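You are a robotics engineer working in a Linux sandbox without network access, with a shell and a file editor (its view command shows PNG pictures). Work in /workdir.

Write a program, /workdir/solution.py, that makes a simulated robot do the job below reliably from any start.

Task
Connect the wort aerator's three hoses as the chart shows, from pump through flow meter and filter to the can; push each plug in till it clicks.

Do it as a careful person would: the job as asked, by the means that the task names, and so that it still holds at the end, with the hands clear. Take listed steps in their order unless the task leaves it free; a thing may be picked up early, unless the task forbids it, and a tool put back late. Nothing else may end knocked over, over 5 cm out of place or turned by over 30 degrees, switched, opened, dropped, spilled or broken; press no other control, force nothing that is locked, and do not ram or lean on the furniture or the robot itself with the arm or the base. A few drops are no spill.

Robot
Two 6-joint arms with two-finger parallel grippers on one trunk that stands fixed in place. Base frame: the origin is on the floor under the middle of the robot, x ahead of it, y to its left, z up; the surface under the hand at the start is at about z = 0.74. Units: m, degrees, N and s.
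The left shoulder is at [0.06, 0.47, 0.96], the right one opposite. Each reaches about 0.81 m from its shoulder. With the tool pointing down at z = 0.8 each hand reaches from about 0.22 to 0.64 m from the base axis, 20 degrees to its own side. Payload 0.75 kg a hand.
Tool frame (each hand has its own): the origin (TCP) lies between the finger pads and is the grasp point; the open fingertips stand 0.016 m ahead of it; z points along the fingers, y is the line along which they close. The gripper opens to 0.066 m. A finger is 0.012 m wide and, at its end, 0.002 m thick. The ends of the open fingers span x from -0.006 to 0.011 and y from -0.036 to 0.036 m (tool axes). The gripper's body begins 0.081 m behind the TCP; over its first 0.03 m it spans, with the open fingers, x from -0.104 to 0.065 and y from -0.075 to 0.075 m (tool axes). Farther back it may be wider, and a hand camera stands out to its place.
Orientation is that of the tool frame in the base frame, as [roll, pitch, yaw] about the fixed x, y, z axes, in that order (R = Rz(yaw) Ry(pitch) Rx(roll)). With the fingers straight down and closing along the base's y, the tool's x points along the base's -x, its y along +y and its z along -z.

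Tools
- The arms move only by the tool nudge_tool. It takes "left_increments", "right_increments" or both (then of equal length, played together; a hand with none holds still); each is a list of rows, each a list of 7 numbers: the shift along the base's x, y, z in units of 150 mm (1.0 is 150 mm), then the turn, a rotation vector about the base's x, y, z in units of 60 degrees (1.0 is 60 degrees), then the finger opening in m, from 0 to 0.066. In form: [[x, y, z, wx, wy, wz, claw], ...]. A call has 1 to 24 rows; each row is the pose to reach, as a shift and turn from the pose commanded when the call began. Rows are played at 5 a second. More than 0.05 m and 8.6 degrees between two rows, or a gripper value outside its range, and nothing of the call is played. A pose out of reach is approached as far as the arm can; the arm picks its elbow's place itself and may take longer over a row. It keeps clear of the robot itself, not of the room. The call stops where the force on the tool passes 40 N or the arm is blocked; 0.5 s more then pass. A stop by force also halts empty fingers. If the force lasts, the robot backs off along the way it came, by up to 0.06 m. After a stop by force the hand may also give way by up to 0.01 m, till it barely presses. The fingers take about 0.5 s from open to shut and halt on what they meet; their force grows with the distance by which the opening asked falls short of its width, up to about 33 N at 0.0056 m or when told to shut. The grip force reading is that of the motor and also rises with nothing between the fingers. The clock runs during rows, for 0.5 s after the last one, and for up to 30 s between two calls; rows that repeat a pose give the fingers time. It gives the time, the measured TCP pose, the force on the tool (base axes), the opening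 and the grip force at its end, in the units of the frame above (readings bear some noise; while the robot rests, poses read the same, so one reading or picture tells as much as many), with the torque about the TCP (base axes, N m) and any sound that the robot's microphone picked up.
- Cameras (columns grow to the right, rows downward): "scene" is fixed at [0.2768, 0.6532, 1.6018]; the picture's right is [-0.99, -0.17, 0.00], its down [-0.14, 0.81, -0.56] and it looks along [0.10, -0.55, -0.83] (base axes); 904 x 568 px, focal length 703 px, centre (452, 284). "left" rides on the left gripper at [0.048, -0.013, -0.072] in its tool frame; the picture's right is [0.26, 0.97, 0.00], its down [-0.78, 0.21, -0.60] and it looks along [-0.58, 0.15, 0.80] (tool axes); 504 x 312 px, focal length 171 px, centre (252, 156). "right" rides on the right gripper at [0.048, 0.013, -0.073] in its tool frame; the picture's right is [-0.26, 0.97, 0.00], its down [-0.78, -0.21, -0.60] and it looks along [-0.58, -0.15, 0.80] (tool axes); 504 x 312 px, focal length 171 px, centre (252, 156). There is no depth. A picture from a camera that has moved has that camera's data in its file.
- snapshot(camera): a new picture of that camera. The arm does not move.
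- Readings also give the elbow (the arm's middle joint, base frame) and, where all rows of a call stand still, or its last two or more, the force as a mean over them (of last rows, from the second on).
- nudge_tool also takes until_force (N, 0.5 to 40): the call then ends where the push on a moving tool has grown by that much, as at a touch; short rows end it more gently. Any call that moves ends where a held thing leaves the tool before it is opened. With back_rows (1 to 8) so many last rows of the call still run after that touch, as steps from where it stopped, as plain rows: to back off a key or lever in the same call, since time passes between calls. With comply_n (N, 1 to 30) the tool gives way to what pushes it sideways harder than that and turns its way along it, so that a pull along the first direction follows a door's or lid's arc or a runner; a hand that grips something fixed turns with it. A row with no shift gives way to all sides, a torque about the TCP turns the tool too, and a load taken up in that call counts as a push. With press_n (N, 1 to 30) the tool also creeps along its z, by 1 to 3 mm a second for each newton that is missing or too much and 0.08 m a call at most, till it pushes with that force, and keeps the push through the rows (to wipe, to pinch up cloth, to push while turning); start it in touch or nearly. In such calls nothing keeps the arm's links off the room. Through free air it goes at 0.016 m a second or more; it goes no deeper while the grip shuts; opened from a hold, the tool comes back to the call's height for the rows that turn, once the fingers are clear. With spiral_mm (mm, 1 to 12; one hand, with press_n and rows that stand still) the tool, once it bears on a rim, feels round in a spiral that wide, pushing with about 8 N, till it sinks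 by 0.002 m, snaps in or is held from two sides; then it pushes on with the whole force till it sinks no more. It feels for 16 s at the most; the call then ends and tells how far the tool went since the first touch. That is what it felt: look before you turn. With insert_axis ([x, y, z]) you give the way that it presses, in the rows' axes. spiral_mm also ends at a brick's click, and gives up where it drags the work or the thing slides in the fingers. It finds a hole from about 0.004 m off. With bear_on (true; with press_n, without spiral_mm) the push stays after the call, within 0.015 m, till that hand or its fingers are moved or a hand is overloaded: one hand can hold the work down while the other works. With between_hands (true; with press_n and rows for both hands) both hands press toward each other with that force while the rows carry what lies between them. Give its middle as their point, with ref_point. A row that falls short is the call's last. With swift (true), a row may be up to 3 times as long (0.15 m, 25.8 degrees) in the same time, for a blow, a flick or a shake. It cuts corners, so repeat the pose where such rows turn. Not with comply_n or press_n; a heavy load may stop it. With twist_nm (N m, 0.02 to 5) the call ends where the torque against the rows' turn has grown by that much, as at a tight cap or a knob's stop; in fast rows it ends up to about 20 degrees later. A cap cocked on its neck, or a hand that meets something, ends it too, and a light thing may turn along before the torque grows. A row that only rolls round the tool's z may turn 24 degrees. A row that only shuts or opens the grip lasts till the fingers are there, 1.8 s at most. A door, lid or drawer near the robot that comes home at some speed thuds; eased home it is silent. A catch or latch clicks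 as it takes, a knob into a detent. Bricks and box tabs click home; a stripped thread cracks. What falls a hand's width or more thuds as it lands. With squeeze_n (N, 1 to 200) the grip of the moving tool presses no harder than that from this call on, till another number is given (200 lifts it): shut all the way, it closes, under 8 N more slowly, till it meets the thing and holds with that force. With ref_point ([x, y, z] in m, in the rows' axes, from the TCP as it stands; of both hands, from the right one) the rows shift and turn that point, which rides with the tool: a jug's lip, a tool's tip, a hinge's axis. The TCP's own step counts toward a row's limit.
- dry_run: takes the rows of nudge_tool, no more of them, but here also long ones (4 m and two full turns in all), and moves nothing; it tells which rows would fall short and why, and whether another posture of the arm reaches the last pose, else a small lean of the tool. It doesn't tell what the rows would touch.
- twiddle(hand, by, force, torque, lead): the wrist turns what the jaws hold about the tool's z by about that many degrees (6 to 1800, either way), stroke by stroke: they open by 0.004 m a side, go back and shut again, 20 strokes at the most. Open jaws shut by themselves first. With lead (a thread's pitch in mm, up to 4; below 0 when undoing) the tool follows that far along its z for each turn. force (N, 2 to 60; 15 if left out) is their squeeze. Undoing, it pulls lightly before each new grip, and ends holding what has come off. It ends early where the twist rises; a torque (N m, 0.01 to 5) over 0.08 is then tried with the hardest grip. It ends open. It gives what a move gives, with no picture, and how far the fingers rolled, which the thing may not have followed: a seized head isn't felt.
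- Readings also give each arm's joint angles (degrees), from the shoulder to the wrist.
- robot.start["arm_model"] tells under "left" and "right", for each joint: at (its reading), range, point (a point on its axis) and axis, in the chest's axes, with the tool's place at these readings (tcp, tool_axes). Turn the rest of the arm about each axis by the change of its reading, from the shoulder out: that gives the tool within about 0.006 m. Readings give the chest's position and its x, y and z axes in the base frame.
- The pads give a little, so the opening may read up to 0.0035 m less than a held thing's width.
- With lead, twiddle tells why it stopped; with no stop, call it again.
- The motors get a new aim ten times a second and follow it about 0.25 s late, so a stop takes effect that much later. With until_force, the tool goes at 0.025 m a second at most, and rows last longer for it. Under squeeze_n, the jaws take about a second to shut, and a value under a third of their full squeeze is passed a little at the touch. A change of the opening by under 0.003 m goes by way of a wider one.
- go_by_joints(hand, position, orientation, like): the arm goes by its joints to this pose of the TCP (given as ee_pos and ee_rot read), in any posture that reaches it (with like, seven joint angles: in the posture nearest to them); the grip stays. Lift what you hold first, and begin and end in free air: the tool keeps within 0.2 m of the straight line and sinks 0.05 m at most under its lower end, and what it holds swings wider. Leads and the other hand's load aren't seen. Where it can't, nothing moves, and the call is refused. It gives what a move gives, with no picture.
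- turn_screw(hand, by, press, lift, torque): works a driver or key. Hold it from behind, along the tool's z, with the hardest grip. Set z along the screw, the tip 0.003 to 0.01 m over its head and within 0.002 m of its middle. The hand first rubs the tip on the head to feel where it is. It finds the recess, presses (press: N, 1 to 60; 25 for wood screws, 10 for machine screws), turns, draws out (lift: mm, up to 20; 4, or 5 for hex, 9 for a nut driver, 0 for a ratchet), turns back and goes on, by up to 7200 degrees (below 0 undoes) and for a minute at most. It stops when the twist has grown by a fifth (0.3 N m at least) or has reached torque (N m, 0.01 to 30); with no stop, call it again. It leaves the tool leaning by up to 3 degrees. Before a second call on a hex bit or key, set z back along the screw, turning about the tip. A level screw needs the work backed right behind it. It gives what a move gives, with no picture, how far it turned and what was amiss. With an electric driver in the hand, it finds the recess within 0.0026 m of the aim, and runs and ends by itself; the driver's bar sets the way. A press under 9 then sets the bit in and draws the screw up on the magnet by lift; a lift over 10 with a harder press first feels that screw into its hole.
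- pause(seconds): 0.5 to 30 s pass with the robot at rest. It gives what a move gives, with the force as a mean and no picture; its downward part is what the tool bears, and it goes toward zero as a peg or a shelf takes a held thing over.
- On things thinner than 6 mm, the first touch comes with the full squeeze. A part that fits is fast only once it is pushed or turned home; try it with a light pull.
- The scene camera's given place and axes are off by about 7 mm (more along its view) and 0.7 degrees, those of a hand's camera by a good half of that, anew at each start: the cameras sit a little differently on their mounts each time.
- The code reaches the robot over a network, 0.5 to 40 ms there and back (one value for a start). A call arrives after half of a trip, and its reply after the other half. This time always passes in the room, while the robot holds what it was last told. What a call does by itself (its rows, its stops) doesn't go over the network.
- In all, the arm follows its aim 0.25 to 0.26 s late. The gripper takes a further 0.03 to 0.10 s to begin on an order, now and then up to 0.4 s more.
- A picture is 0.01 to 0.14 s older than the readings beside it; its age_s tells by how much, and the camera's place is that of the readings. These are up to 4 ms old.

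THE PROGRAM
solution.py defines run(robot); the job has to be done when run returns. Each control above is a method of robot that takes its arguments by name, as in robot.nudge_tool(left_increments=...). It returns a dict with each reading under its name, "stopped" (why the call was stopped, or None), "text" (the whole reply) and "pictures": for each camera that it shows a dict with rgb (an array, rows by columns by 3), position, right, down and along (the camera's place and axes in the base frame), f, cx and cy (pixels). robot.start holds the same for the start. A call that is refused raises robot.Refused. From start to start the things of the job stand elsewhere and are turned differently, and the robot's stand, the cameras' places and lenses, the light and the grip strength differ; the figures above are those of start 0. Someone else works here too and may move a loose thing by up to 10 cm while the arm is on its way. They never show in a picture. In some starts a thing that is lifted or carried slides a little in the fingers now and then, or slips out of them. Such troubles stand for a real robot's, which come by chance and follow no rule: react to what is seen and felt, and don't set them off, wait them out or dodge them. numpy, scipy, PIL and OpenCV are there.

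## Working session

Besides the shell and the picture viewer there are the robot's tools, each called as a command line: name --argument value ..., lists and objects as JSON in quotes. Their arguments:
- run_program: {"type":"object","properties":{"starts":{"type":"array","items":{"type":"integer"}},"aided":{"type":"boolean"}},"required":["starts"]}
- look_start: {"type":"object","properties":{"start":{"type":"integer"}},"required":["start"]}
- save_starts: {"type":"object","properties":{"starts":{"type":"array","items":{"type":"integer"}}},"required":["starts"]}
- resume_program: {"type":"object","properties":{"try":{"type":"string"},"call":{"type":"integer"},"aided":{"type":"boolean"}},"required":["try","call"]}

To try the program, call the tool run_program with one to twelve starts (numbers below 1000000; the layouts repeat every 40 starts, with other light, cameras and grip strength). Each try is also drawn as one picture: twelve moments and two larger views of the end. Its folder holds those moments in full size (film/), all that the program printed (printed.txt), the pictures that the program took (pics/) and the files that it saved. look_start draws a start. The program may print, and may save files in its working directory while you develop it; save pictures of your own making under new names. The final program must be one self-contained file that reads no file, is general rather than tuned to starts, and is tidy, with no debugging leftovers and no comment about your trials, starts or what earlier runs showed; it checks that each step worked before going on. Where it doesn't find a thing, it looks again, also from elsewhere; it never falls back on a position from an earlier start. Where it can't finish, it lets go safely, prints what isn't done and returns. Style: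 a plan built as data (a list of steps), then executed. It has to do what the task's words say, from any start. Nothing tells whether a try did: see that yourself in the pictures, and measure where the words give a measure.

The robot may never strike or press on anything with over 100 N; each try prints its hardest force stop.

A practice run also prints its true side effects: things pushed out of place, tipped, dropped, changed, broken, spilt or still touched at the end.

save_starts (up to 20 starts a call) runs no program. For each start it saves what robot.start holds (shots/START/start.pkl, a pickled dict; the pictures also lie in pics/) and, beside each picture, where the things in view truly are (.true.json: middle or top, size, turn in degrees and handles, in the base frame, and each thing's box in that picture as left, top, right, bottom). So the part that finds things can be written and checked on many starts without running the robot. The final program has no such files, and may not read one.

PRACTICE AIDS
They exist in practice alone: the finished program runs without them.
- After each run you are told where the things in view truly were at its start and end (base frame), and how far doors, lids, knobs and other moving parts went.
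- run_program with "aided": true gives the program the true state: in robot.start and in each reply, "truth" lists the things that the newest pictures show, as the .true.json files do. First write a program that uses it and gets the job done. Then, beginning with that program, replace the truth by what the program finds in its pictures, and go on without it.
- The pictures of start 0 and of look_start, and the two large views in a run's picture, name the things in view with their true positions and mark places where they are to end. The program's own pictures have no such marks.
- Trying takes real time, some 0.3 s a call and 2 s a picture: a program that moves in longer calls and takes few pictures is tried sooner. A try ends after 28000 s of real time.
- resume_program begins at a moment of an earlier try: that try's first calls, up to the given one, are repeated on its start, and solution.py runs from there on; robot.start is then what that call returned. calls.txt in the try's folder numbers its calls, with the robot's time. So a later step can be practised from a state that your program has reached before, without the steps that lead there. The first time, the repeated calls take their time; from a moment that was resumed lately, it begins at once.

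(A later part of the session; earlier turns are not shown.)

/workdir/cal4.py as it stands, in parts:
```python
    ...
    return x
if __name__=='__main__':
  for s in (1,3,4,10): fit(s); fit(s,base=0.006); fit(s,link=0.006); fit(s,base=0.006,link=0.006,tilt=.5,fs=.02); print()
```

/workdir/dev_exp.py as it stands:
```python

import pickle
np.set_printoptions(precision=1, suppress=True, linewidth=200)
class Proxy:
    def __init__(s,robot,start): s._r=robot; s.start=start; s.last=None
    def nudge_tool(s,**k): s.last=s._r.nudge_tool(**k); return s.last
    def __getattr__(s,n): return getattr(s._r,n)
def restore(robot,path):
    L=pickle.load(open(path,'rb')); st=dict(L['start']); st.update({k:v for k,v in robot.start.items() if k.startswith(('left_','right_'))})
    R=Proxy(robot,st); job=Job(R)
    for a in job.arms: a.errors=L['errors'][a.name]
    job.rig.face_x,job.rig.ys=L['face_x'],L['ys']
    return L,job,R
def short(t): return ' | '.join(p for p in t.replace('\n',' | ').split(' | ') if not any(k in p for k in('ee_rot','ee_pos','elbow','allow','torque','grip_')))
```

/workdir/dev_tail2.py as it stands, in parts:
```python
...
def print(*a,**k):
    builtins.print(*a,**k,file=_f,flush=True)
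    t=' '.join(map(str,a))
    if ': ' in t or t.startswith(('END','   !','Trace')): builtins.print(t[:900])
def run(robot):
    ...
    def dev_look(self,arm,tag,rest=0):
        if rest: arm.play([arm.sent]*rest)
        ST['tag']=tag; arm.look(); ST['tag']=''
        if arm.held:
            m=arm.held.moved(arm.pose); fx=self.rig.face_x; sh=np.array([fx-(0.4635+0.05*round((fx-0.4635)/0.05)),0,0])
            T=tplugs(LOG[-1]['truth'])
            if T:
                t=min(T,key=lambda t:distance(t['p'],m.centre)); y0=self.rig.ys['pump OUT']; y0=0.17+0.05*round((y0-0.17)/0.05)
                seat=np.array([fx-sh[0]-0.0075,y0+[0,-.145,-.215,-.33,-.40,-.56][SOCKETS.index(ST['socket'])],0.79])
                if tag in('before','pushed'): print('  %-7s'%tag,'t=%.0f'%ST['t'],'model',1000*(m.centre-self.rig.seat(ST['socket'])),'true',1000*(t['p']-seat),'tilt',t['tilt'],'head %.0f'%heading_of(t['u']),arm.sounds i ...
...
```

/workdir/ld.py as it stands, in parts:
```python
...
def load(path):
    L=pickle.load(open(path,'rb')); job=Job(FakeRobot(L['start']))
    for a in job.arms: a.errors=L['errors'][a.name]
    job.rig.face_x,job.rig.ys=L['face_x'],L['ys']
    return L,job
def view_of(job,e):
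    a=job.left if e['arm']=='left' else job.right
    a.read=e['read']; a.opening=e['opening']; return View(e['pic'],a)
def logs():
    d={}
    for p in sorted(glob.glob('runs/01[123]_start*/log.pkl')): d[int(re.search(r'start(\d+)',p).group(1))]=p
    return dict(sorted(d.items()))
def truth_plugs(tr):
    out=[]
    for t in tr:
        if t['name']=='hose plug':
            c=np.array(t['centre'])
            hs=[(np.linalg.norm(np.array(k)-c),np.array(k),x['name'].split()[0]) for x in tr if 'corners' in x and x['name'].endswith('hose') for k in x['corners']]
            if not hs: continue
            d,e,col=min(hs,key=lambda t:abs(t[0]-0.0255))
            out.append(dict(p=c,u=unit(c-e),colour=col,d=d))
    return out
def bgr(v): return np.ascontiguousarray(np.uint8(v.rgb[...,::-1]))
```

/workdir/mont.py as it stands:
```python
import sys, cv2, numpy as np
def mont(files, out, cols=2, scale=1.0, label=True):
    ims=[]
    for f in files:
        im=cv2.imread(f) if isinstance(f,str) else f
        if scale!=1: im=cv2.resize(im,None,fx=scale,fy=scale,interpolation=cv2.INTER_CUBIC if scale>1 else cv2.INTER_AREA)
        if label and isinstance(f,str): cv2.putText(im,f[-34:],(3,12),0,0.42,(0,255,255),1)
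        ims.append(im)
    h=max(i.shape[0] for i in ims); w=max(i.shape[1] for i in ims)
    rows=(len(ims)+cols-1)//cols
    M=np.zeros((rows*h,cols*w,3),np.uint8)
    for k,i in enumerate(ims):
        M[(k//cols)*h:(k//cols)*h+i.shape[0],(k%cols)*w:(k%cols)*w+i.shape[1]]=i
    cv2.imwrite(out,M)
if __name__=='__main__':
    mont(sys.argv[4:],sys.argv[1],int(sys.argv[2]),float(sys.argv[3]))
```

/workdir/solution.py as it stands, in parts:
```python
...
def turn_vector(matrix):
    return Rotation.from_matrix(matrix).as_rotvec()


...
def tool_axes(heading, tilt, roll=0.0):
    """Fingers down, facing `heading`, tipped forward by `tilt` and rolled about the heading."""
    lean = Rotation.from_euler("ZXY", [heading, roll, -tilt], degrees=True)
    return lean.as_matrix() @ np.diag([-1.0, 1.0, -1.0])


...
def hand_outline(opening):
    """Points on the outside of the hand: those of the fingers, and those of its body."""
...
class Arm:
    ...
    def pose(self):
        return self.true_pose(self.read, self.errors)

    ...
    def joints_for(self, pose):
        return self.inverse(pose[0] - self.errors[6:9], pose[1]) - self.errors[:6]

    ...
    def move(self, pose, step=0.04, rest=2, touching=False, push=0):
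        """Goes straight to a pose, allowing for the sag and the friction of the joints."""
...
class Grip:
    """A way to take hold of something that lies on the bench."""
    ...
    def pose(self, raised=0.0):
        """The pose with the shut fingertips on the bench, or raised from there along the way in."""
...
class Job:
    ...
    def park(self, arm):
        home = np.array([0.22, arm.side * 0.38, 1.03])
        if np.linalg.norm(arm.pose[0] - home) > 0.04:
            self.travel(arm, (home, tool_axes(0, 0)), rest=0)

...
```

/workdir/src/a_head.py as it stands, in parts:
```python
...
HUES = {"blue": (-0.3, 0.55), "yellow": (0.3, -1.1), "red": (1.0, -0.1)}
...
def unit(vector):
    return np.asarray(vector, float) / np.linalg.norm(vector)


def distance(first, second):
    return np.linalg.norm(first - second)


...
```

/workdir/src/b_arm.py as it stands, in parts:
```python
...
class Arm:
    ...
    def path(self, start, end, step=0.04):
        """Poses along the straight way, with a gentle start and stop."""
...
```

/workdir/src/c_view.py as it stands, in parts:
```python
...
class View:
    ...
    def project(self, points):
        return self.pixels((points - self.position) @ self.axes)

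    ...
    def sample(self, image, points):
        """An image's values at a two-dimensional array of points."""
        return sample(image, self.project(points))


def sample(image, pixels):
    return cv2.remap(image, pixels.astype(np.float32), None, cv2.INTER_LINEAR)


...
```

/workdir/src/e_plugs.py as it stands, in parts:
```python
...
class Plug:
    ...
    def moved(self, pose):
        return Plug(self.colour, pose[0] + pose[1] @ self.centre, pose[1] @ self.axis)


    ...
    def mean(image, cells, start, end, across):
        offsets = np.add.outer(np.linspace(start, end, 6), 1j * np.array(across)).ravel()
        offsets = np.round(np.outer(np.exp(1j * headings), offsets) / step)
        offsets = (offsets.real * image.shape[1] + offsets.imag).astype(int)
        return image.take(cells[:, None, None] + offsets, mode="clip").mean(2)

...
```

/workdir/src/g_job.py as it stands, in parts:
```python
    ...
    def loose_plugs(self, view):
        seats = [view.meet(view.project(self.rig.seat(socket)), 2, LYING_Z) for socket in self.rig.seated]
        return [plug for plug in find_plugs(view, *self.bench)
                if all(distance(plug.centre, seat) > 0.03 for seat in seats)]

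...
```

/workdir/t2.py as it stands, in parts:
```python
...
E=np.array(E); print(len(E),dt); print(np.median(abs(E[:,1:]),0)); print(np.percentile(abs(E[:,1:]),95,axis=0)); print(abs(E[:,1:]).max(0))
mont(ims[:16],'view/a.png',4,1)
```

View /workdir/runs/021_start14/film.png

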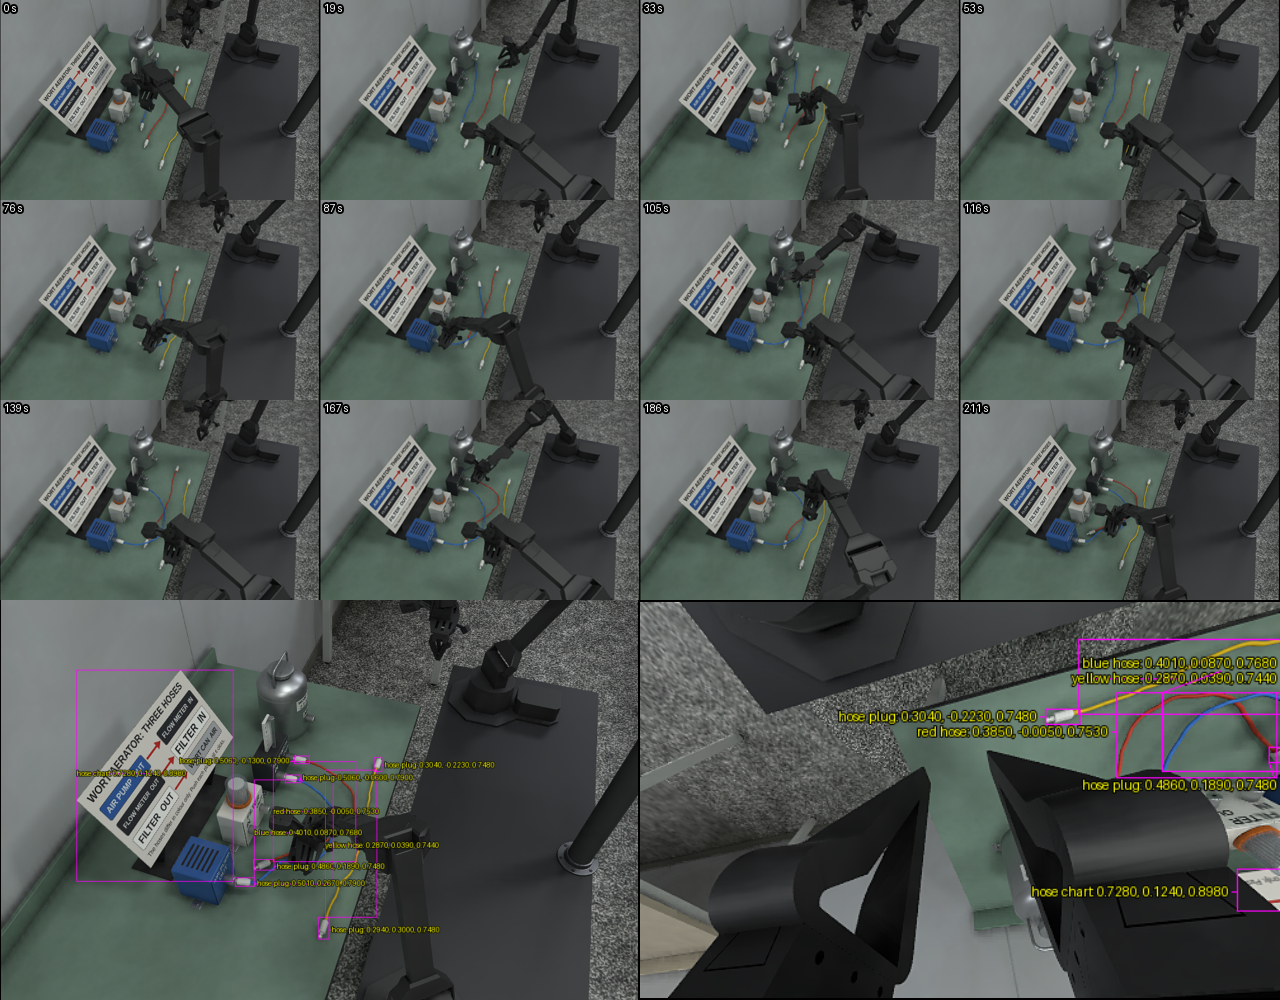

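```bash
cd /workdir; cat > t5.py <<'E'
from ld import *
import sys
ims=[]
for spec in sys.argv[1:]:
    run,idx=spec.split(':')
    L,job=load('runs/'+run+'/log.pkl')
    if idx=='?':
        print(run,' '.join(f"{i}{e['arm'][0]}{e['tag'][:3]}" for i,e in enumerate(L['log']) if i>=12)); continue
    for i in map(int,idx.split(',')):
        e=L['log'][i]; v=view_of(job,e); im=bgr(v); job.rig.seated=e['seated']
        if e['tag'] in('','hover'):
            for q in job.loose_plugs(v):
                cv2.line(im,tuple(np.int32(v.project(q.centre))),tuple(np.int32(v.project(q.centre+0.035*q.axis))),(255,0,255),1); cv2.putText(im,q.colour[0],tuple(np.int32(v.project(q.centre+0.04*q.axis))),0,0.5,(255,0,255))
        cv2.putText(im,f"{run} {i} {e['arm']} {e['tag']} {e['socket']}",(5,300),0,0.5,(255,255,255)); ims.append(im)
if ims: mont(ims[:16],'view/a.png',min(4,len(ims)),1)
E
python t5.py 021_start14:? 021_start10:? 021_start9:?
```

```text
021_start14 12l 13r 14l 15lhov 16lgat 17lnea 18lbef 19lpus 20laft 21r 22rhov 23rgat 24rnea 25rbef 26rpus 27raft 28r 29rhov 30rgat 31rnea 32rbef 33rpus 34raft 35l 36lhov 37lgat
021_start10 12l 13r 14l 15lhov 16lgat 17lnea 18lbef 19lbef 20lpus 21laft 22r 23r 24rhov 25rgat 26rnea 27rbef 28rpus 29raft 30r 31rhov 32r 33rhov 34rgat 35rnea 36rbef 37rpus 38raft 39l 40lhov 41l 42lhov 43l 44lhov 45l 46l 47l 48l 49l 50l 51r 52r 53r 54r 55r 56r 57l 58l 59l 60l 61l 62l 63r 64r 65r 66r 67r 68r 69l 70l 71l 72l 73l 74l 75r 76r 77r 78r 79r 80r
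021_start9 12l 13r 14l 15lhov 16lgat 17lnea 18lbef 19lpus 20laft 21r 22rhov 23rgat 24rnea 25rbef 26rpus 27raft 28r 29rhov 30rgat 31rnea 32rbef 33rpus 34raft 35l 36lhov 37lgat 38lnea 39lbef 40lbef 41lpus 42laft 43l 44lhov 45lgat 46lnea 47lbef 48lpus 49laft 50r 51rhov 52r 53rhov 54r 55rhov 56r 57rhov 58r 59rhov 60r 61rhov
```

```bash
cd /workdir; python t5.py 021_start14:35,36,37 021_start10:39,40,42,44,45,46,49 021_start9:50,51
```

```text
(no output)
```

View /workdir/view/a.png

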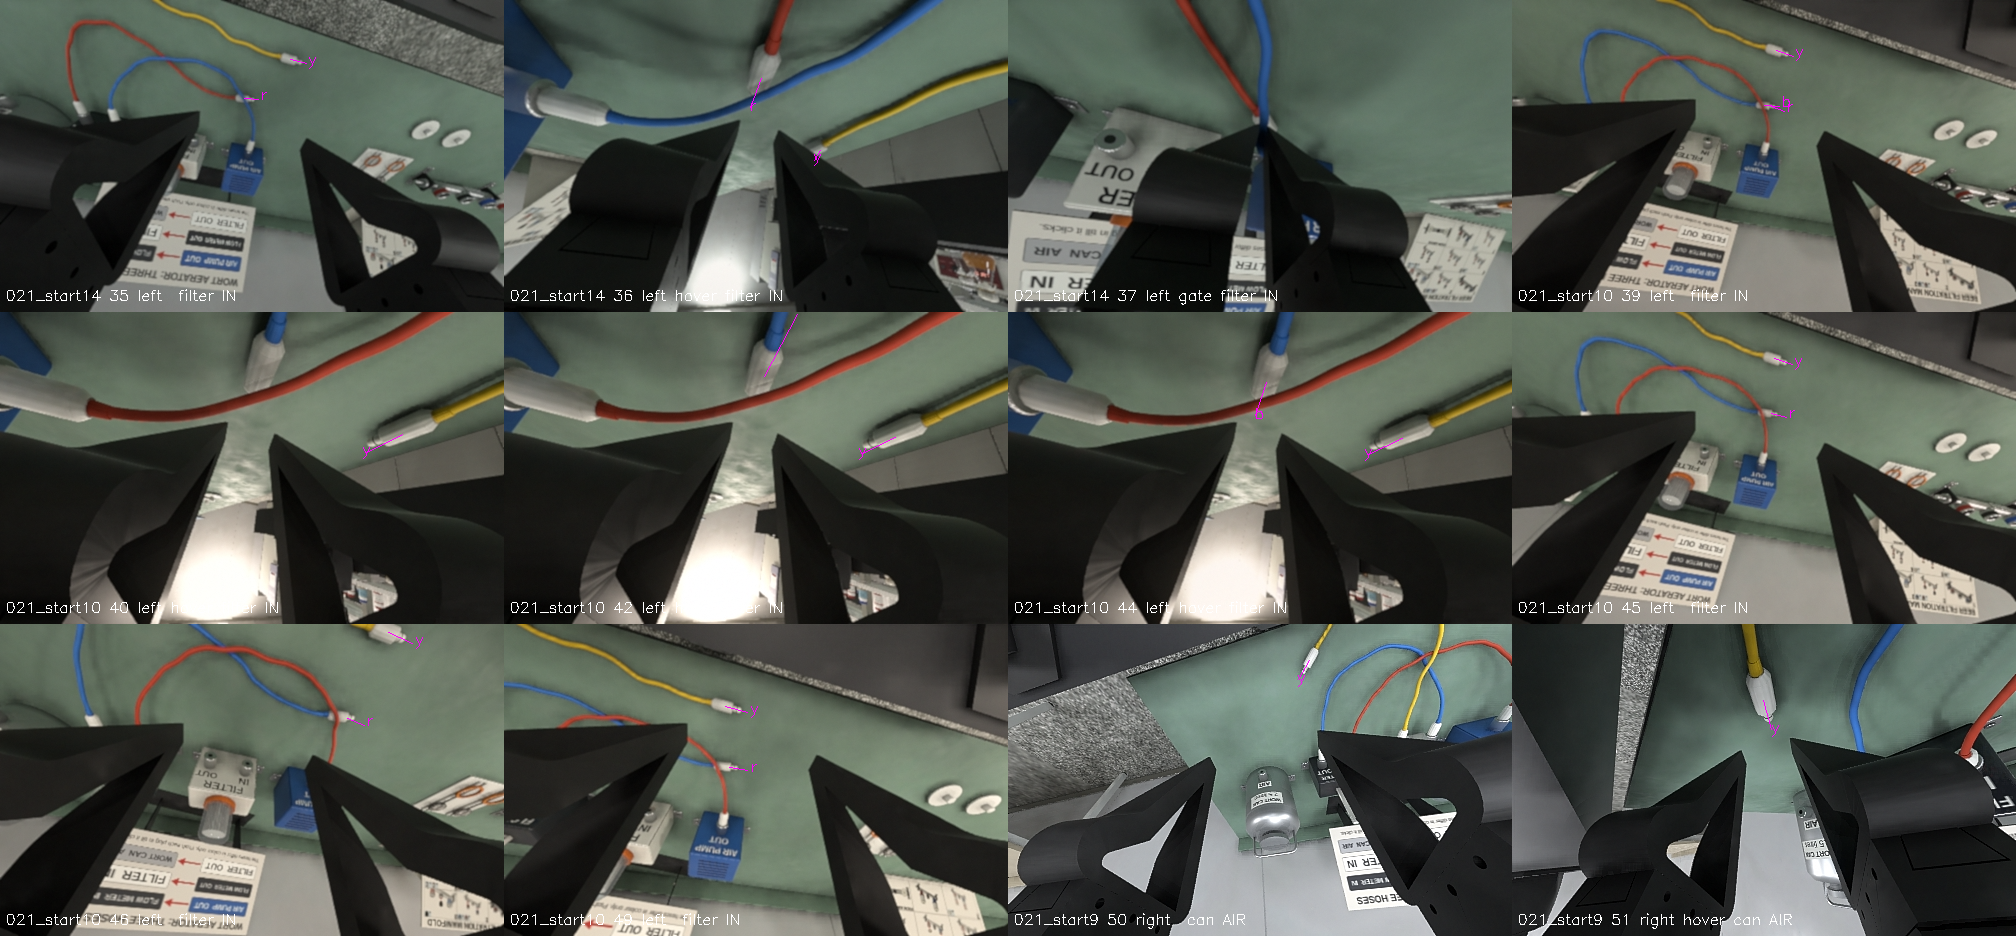

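```bash
cd /workdir; cat > t7.py <<'E'
from ld import *
ims=[]
def crop(im,c,r=45,z=2.5): 
    return cv2.resize(cv2.getRectSubPix(im,(2*r,2*r),(float(c[0]),float(c[1]))),None,fx=z,fy=z,interpolation=cv2.INTER_CUBIC)
def g3(m): return cv2.cvtColor(np.uint8(np.clip(m,0,1)*255),cv2.COLOR_GRAY2BGR)
rows=[[],[],[],[],[]]
for s,k in ((1,0),(3,1),(4,2),(7,3),(9,4),(10,0),(14,1),(7,5)):
    L,job=load(f'runs/021_start{s}/log.pkl')
    e=[e for e in L['log'] if e['tag']=='gate'][k]; v=view_of(job,e); c=v.project(Plug(*e['held']).moved(v.hand).centre)-[0,8]
    rows[0].append(crop(bgr(v),c)); rows[1].append(crop(g3(np.clip((0.2-np.hypot(*[np.log(cv2.GaussianBlur(v.rgb,(0,0),.6)+6)[...,j]-np.log(cv2.GaussianBlur(v.rgb,(0,0),.6)+6)[...,1]-np.median((np.log(v.rgb[...,j]+6)-np.log(v.rgb[...,1]+6))[v.bench>.9])-o for j,o in((0,.15),(2,.09))]))/0.2,0,1)*np.clip((v.light+1.6)/.3,0,1)),c))
    e=[e for e in L['log'] if e['tag']=='hover'][k+3*(s==10)+(s==10)]; v=view_of(job,e); c=np.array([255,75])
    rows[2].append(crop(bgr(v),c)); rows[3].append(crop(g3(v.grey),c)); rows[4].append(crop(g3(v.white),c))
mont(sum(rows,[]),'view/a.png',8,1)
E
python t7.py
```

```text
(no output)
```

View /workdir/view/a.png

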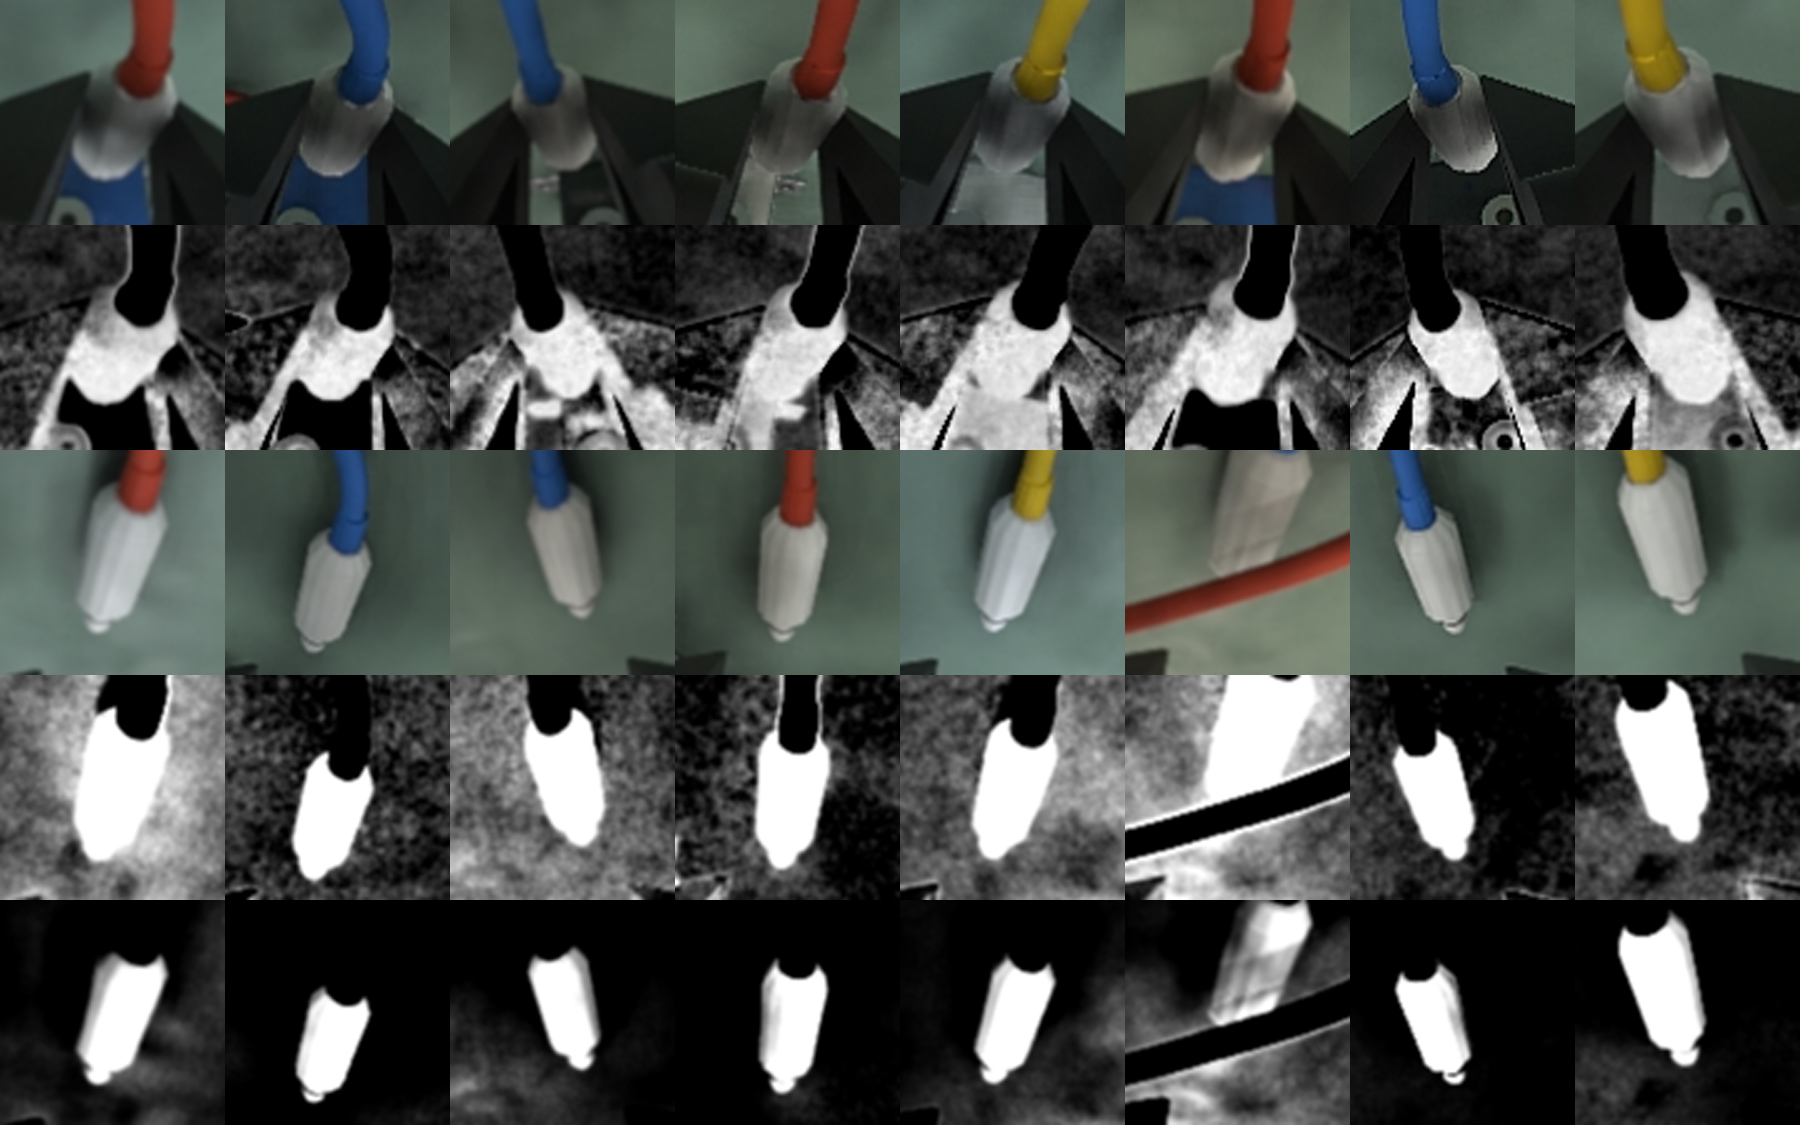

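```bash
cd /workdir; cat > held.py <<'E'
from ld import *
def edge_score(view, colour, centres, axes, edges, reach):
    """centres, axes: (n,3)"""
    toward=view.position-centres; toward-=axes*np.sum(toward*axes,1,keepdims=True); toward/=np.linalg.norm(toward,axis=1,keepdims=True)
    aside=np.cross(axes,toward); parts=[]
    for along,radius,angles,weight,hue in edges:
        al,an=[g.ravel() for g in np.meshgrid(along,np.radians(angles))]
        out=toward[:,None]*np.cos(an)[:,None]+aside[:,None]*np.sin(an)[:,None]
        mid=centres[:,None]+axes[:,None]*al[:,None]
        p=view.project(mid+radius*out); n=view.project(mid+(radius+1e-4)*out)-p; n*=reach/np.linalg.norm(n,axis=2,keepdims=True)
        if hue:
            step=sample(view.logs,p-n)-sample(view.logs,p+n); h=HUES[colour]; h=unit(h)
            d=np.maximum((step[...,0]-step[...,1])*h[0]+(step[...,2]-step[...,1])*h[1],0); parts.append(weight*np.mean(d/(d+0.6),1))
        else:
            step=sample(view.logs,p-n)-sample(view.logs,p+n); m=step.mean(2); c=step-m[...,None]
            d=np.sqrt(m*m+16*np.sum(c*c,2)); parts.append(weight*np.mean(d/(d+0.4),1))
    return np.array(parts)
EDGES=[([0.0095],0.008,np.linspace(-50,50,11),1,False),([-0.0215],0.0035,np.linspace(-90,90,9),0.7,True),([-0.028,-0.026,-0.024],0.0035,[-90,90],0.3,True),
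 ([-0.0175],0.008,[-130,-115,-100,-85,85,100,115,130],0.7,False),([-0.012,0.002,0.007],0.008,[-84,84],0.3,False)]
def fit_held(view,plug,EDGES=EDGES,w=0.004):
    view.logs=np.log(cv2.GaussianBlur(view.rgb,(0,0),0.8)+12)
    up=np.cross(plug.axis,Y); best=np.zeros(4); spread=np.array([0.003,0.002,0.0005,0.12])
    def place(o):
        ax=np.cos(o[:,3:])*plug.axis+np.sin(o[:,3:])*up
        c=plug.centre-0.004*plug.axis+o[:,:1]*plug.axis+o[:,1:2]*up+o[:,2:3]*Y+0.004*ax
        return c,ax
    for half,counts,reach in (([0.009,0.006,0,0.42],(13,21,1,33),1.8),([0.0024,0.0012,0.0009,0.05],(9,9,7,7),1.3),([0.001,0.0005,0.0003,0.02],(7,7,5,7),1.1)):
        o=best+np.array(list(product(*[np.linspace(-h,h,n) for h,n in zip(half,counts)])))
        c,ax=place(o); parts=edge_score(view,plug.colour,view.hand[0]+c@view.hand[1].T,ax@view.hand[1].T,EDGES,reach)
        sc=parts.sum(0)-w*4*np.sum(np.sqrt(1+(o/spread)**2),1); k=np.argmax(sc); best=o[k]
    return Plug(plug.colour,c[k],ax[k]),parts[:,k],best
def cases(pat,tags):
    for p in sorted(glob.glob(pat)):
        L,job=load(p+'/log.pkl'); fx=job.rig.face_x; sh=np.array([fx-(0.4635+0.05*round((fx-0.4635)/0.05)),0,0])
        y0=job.rig.ys['pump OUT']; sh[1]=y0-(0.17+0.05*round((y0-0.17)/0.05))
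        for i,e in enumerate(L['log']):
            if e['tag'] in tags and e['held'] and e['truth']:
                v=view_of(job,e); h=Plug(*e['held']); m=h.moved(v.hand)
                t=min((t for t in e['truth'] if t['name']=='hose plug'),key=lambda t:distance(np.array(t['centre']),m.centre),default=None)
                if t is None: continue
                T=[q for q in truth_plugs(e['truth']) if distance(q['p'],np.array(t['centre']))<1e-6]
                if T: yield p[5:],i,v,h,np.array(t['centre'])+sh,T[0]['u'],t['tilt']
if __name__=='__main__':
    import sys,time
    ims=[];E=[]
    for p,i,v,h,c,u,tilt in cases(sys.argv[1],sys.argv[2:]):
        t=time.time(); f,parts,o=fit_held(v,h); dt=time.time()-t; m=h.moved(v.hand); g=f.moved(v.hand)
        pit=lambda a:np.degrees(np.arcsin(a[2]))
        E.append([*1000*(m.centre-c),pit(m.axis)-(tilt-90),*1000*(g.centre-c),pit(g.axis)-(tilt-90),pit(u),tilt-90,*parts])
        if abs(E[-1][7])>3 or abs(E[-1][6])>1.7 or abs(E[-1][3])>3:
            print(p,i,np.round(E[-1],1))
            im=bgr(v); ctr=v.project(m.centre)-[0,8]; z=2.5; im=cv2.resize(cv2.getRectSubPix(im,(90,90),tuple(ctr)),None,fx=z,fy=z,interpolation=cv2.INTER_CUBIC)
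            tw=unit(np.cross(g.axis,np.cross(v.position-g.centre,g.axis))); sd=np.cross(g.axis,tw)
            for al,r,an,*_ in EDGES:
                for a,b in product(al,np.radians(an)):
                    q=(v.project(g.centre+a*g.axis+r*(np.cos(b)*tw+np.sin(b)*sd))-ctr+45)*z-.5; cv2.circle(im,tuple(np.int32(q)),1,(0,255,255),-1)
            cv2.putText(im,f'{p} {i}',(2,220),0,0.4,(255,255,255)); ims.append(im)
    E=np.array(E); print(len(E),dt,'\n',np.median(E,0).round(2),'\n',(1.48*np.median(abs(E-np.median(E,0)),0)).round(2))
    if ims: mont(ims[:16],'view/a.png',8,1)
E
python held.py 'runs/02[01]*' gate; python - <<'E'
import sys; sys.path.insert(0,'/workdir')
from held import *
print([(t-90,round(np.degrees(np.arcsin(u[2])))) for p,i,v,h,c,u,t in cases('runs/021_start3',['before'])][:12])
E
```

```text
020_start0 44 [ 0.5 -0.2 -0.  -0.4 -2.9 -0.7  0.3 -4.7  0.   0.   0.3  0.3  0.1  0.3  0.1]
021_start1 26 [ 0.4  0.1 -0.6 -5.3 -1.5 -0.2 -0.3  0.1  4.4  5.   0.7  0.3  0.1  0.3  0.1]
021_start10 16 [-4.3  0.4  2.1 -2.5 -4.   0.1  2.3 -0.1  2.2  2.   0.8  0.3  0.1  0.3  0.1]
021_start14 16 [ 2.1  0.5 -0.   0.4 -2.4  0.4  1.9  2.5  0.   0.   0.8  0.3  0.1  0.3  0.1]
021_start14 37 [-50.6 -19.5  37.8  -0.4 -59.1 -20.1  29.4 -24.    0.    0.    0.5   0.1   0.    0.2   0.1]
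021_start3 44 [-0.5  0.  -0.2  3.1 -1.4  0.4 -0.7  0.1 -2.3 -3.   0.7  0.3  0.1  0.3  0.2]
021_start4 45 [ 3.3 -1.6 -1.4 -3.6 -0.8  0.3  1.1 -0.5  4.6  5.   0.4  0.3  0.2  0.4  0.2]
021_start9 37 [-1.3  0.6 -0.7  0.1 -3.1  0.3 -1.7 -4.6  0.   0.   0.3  0.3  0.1  0.3  0.1]
40 0.15890765190124512 
 [-0.31 -0.02 -0.07 -0.11 -2.02  0.04  0.39 -0.31  0.    0.    0.69  0.31  0.14  0.32  0.14] 
 [1.38 0.52 0.63 0.46 1.03 0.37 0.74 1.27 0.   0.   0.13 0.05 0.02 0.04 0.01]
[(2, 0), (7, 7), (16, 16), (21, 20), (32, 32), (49, 49), (73, 72), (73, 73), (73, 73), (0, 0), (0, 0), (14, 13)]
```

View /workdir/view/a.png

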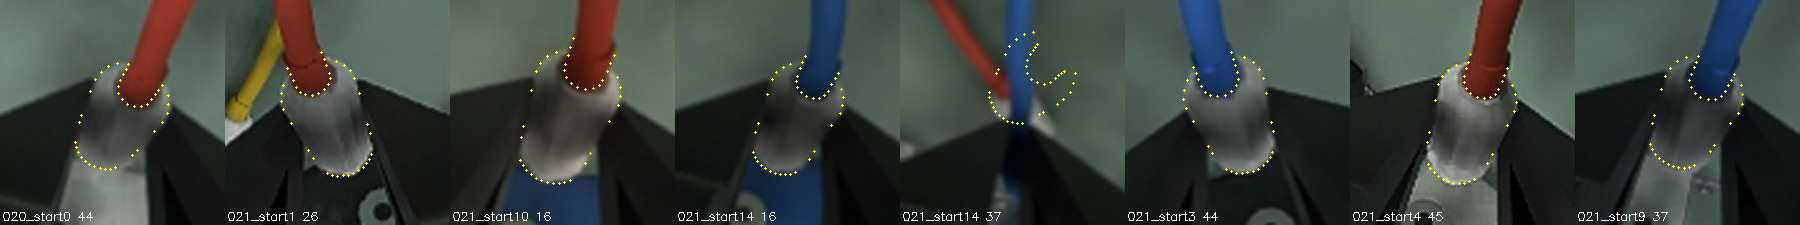

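```bash
cd /workdir; grep -E "take" runs/021_start9/dev.txt | tail -2; cat > e1.py <<'E'
def run(robot):
    job=Job(robot); arm=job.right
    print(np.round(robot.start['arm_model']['right']['range']).tolist())
    def dry(pose):
        q=arm.sent; rows=[[*(p-q[0])/0.15,*turn_vector(a@q[1].T)/np.radians(60),0.03] for p,a in arm.path(q,pose,0.08)[-24:]]
        r=robot.dry_run(right_increments=rows); return r
    job.rig.face_x=0.47
    job.park(job.left)
    arm.move((np.array([0.3,-0.05,0.85]),tool_axes(-30,32)))
    g=Grip(arm,np.array([0.26,-0.04,0.748]),0.008,-39,32,0,0.03)
    r=dry(g.pose(-0.003)); print({k:v for k,v in r.items()}, np.degrees(arm.joints_for(g.pose())))
    for y in (-0.04,-0.25):
      for h in (0,-40,-90):
        out=[]
        for x in (0.2,0.22,0.24,0.26,0.28,0.3):
            g=Grip(arm,np.array([x,y,0.748]),0.008,h,32,0,0.03); t=dry(g.pose())['text']
            f,b=hand_outline(0.03); P=g.pose(); pts=P[0]+b@P[1].T
            out.append('%.3f:%s'%(pts[:,0].min(),'short' if 'short' in t and 'no row' not in t.lower() else 'ok'))
        print(y,h,out)
E
cat src/[a-g]_*.py dev_exp.py e1.py > solution.py
```

```text
  take t=343 right r8 [-213.2 -408.4] h-40 t32 r0 o30 off [-1.   0.2 21.7] w 29.4
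  take t=358 right r8 [-213.3 -408.2] h-39 t32 r0 o30 off [-1.   0.8 21.5] w 29.3
```

run_program --starts '[9]' --aided true

```text
start 9: the program ran to its end; ended at 6 s after 39 calls; force stops 0; side effects: none; picture: runs/022_start9/film.png
truly, at the start (base frame, m): yellow hose middle [0.279, 0.25, 0.744]; hose plug middle [0.338, 0.504, 0.748], turned 171.0 degrees; hose plug middle [0.261, -0.009, 0.748], turned 177.0 degrees; red hose middle [0.391, 0.122, 0.744]; hose plug middle [0.394, 0.384, 0.748], turned -178.0 degrees; hose plug middle [0.412, -0.139, 0.748], turned 2.0 degrees; blue hose middle [0.31, 0.047, 0.744]; hose plug middle [0.383, 0.293, 0.748], turned -23.0 degrees; hose plug middle [0.309, -0.211, 0.748], turned -178.0 degrees
truly, at the end (base frame, m): yellow hose middle [0.279, 0.25, 0.744]; hose plug middle [0.338, 0.504, 0.748], turned 171.0 degrees; hose plug middle [0.261, -0.009, 0.748], turned 177.0 degrees; red hose middle [0.391, 0.122, 0.744]; hose plug middle [0.394, 0.384, 0.748], turned -178.0 degrees; hose plug middle [0.412, -0.139, 0.748], turned 2.0 degrees; blue hose middle [0.31, 0.047, 0.744]; hose plug middle [0.383, 0.293, 0.748], turned -23.0 degrees; hose plug middle [0.309, -0.211, 0.748], turned -178.0 degrees
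d fall short: row 3 (row 3: the arm would meet the robot's body; short by 0.02 m and 2.0 degrees; no clear posture reaches the last pose from here; it does with the tool turned by [0.0, 14.0, -6.0] degrees about the base axes)", 'right hand would fall short': "row 3 (row 3: the arm would meet the robot's body; short by 0.02 m and 2.0 degrees; no clear posture reaches the last pose from here; it does with the tool turned by [0.0, 14.0, -6.0] degrees about the base axes)", 'truth': [{'name': 'yellow hose', 'centre': [0.279, 0.25, 0.744], 'corners': [[0.334, 0.478, 0.748], [0.262, 0.017, 0.748], [0.262, 0.017, 0.748], [0.334, 0.478, 0.748]], 'top_z': 0.748}, {'name': 'hose plug', 'centre': [0.338, 0.504, 0.748], 'size': [0.016, 0.016, 0.043], 'yaw': 171.0, 'tilt': 90, 'foot_top_z': [0.74, 0.756]}, {'name': 'hose plug', 'centre': [0.261, -0.009, 0.748], 'size': [0.016, 0.016, 0.043], 'yaw': 177.0, 'tilt': 90, 'foot_top_z': [0.74, 0.756]}, {'name': 'red hose', 'centre': [0.391, 0.122, 0.744], 'corners': [[0.395, 0.358, 0.748], [0.395, 0.358, 0.748], [0.411, -0.113, 0.748], [0.411, -0.113, 0.748]], 'top_z': 0.748}, {'name': 'hose plug', 'centre': [0.394, 0.384, 0.748], 'size': [0.016, 0.016, 0.043], 'yaw': -178.0, 'tilt': 90, 'foot_top_z': [0.739, 0.757]}, {'name': 'hose plug', 'centre': [0.412, -0.139, 0.748], 'size': [0.016, 0.016, 0.043], 'yaw': 2.0, 'tilt': 90, 'foot_top_z': [0.739, 0.757]}, {'name': 'blue hose', 'centre': [0.31, 0.047, 0.744], 'corners': [[0.373, 0.269, 0.748], [0.308, -0.185, 0.748], [0.308, -0.185, 0.748], [0.373, 0.269, 0.748]], 'top_z': 0.748}, {'name': 'hose plug', 'centre': [0.383, 0.293, 0.748], 'size': [0.016, 0.016, 0.043], 'yaw': -23.0, 'tilt': 90, 'foot_top_z': [0.738, 0.758]}, {'name': 'hose plug', 'centre': [0.309, -0.211, 0.748], 'size': [0.016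, 0.016, 0.043], 'yaw': -178.0, 'tilt': 90, 'foot_top_z': [0.739, 0.757]}], 'pictures': {}} [ 77.3 -28.1  63.8 -29.9  72.3 130.2]
-0.04 0 ['0.058:short', '0.078:short', '0.098:short', '0.118:short', '0.138:short', '0.158:ok']
-0.04 -40 ['0.065:short', '0.085:short', '0.105:short', '0.125:short', '0.145:ok', '0.165:ok']
-0.04 -90 ['0.125:short', '0.145:short', '0.165:short', '0.185:ok', '0.205:ok', '0.225:ok']
-0.25 0 ['0.058:short', '0.078:short', '0.098:short', '0.118:short', '0.138:short', '0.158:ok']
-0.25 -40 ['0.065:short', '0.085:short', '0.105:short', '0.125:short', '0.145:ok', '0.165:ok']
-0.25 -90 ['0.125:short', '0.145:short', '0.165:short', '0.185:ok', '0.205:ok', '0.225:ok']
```

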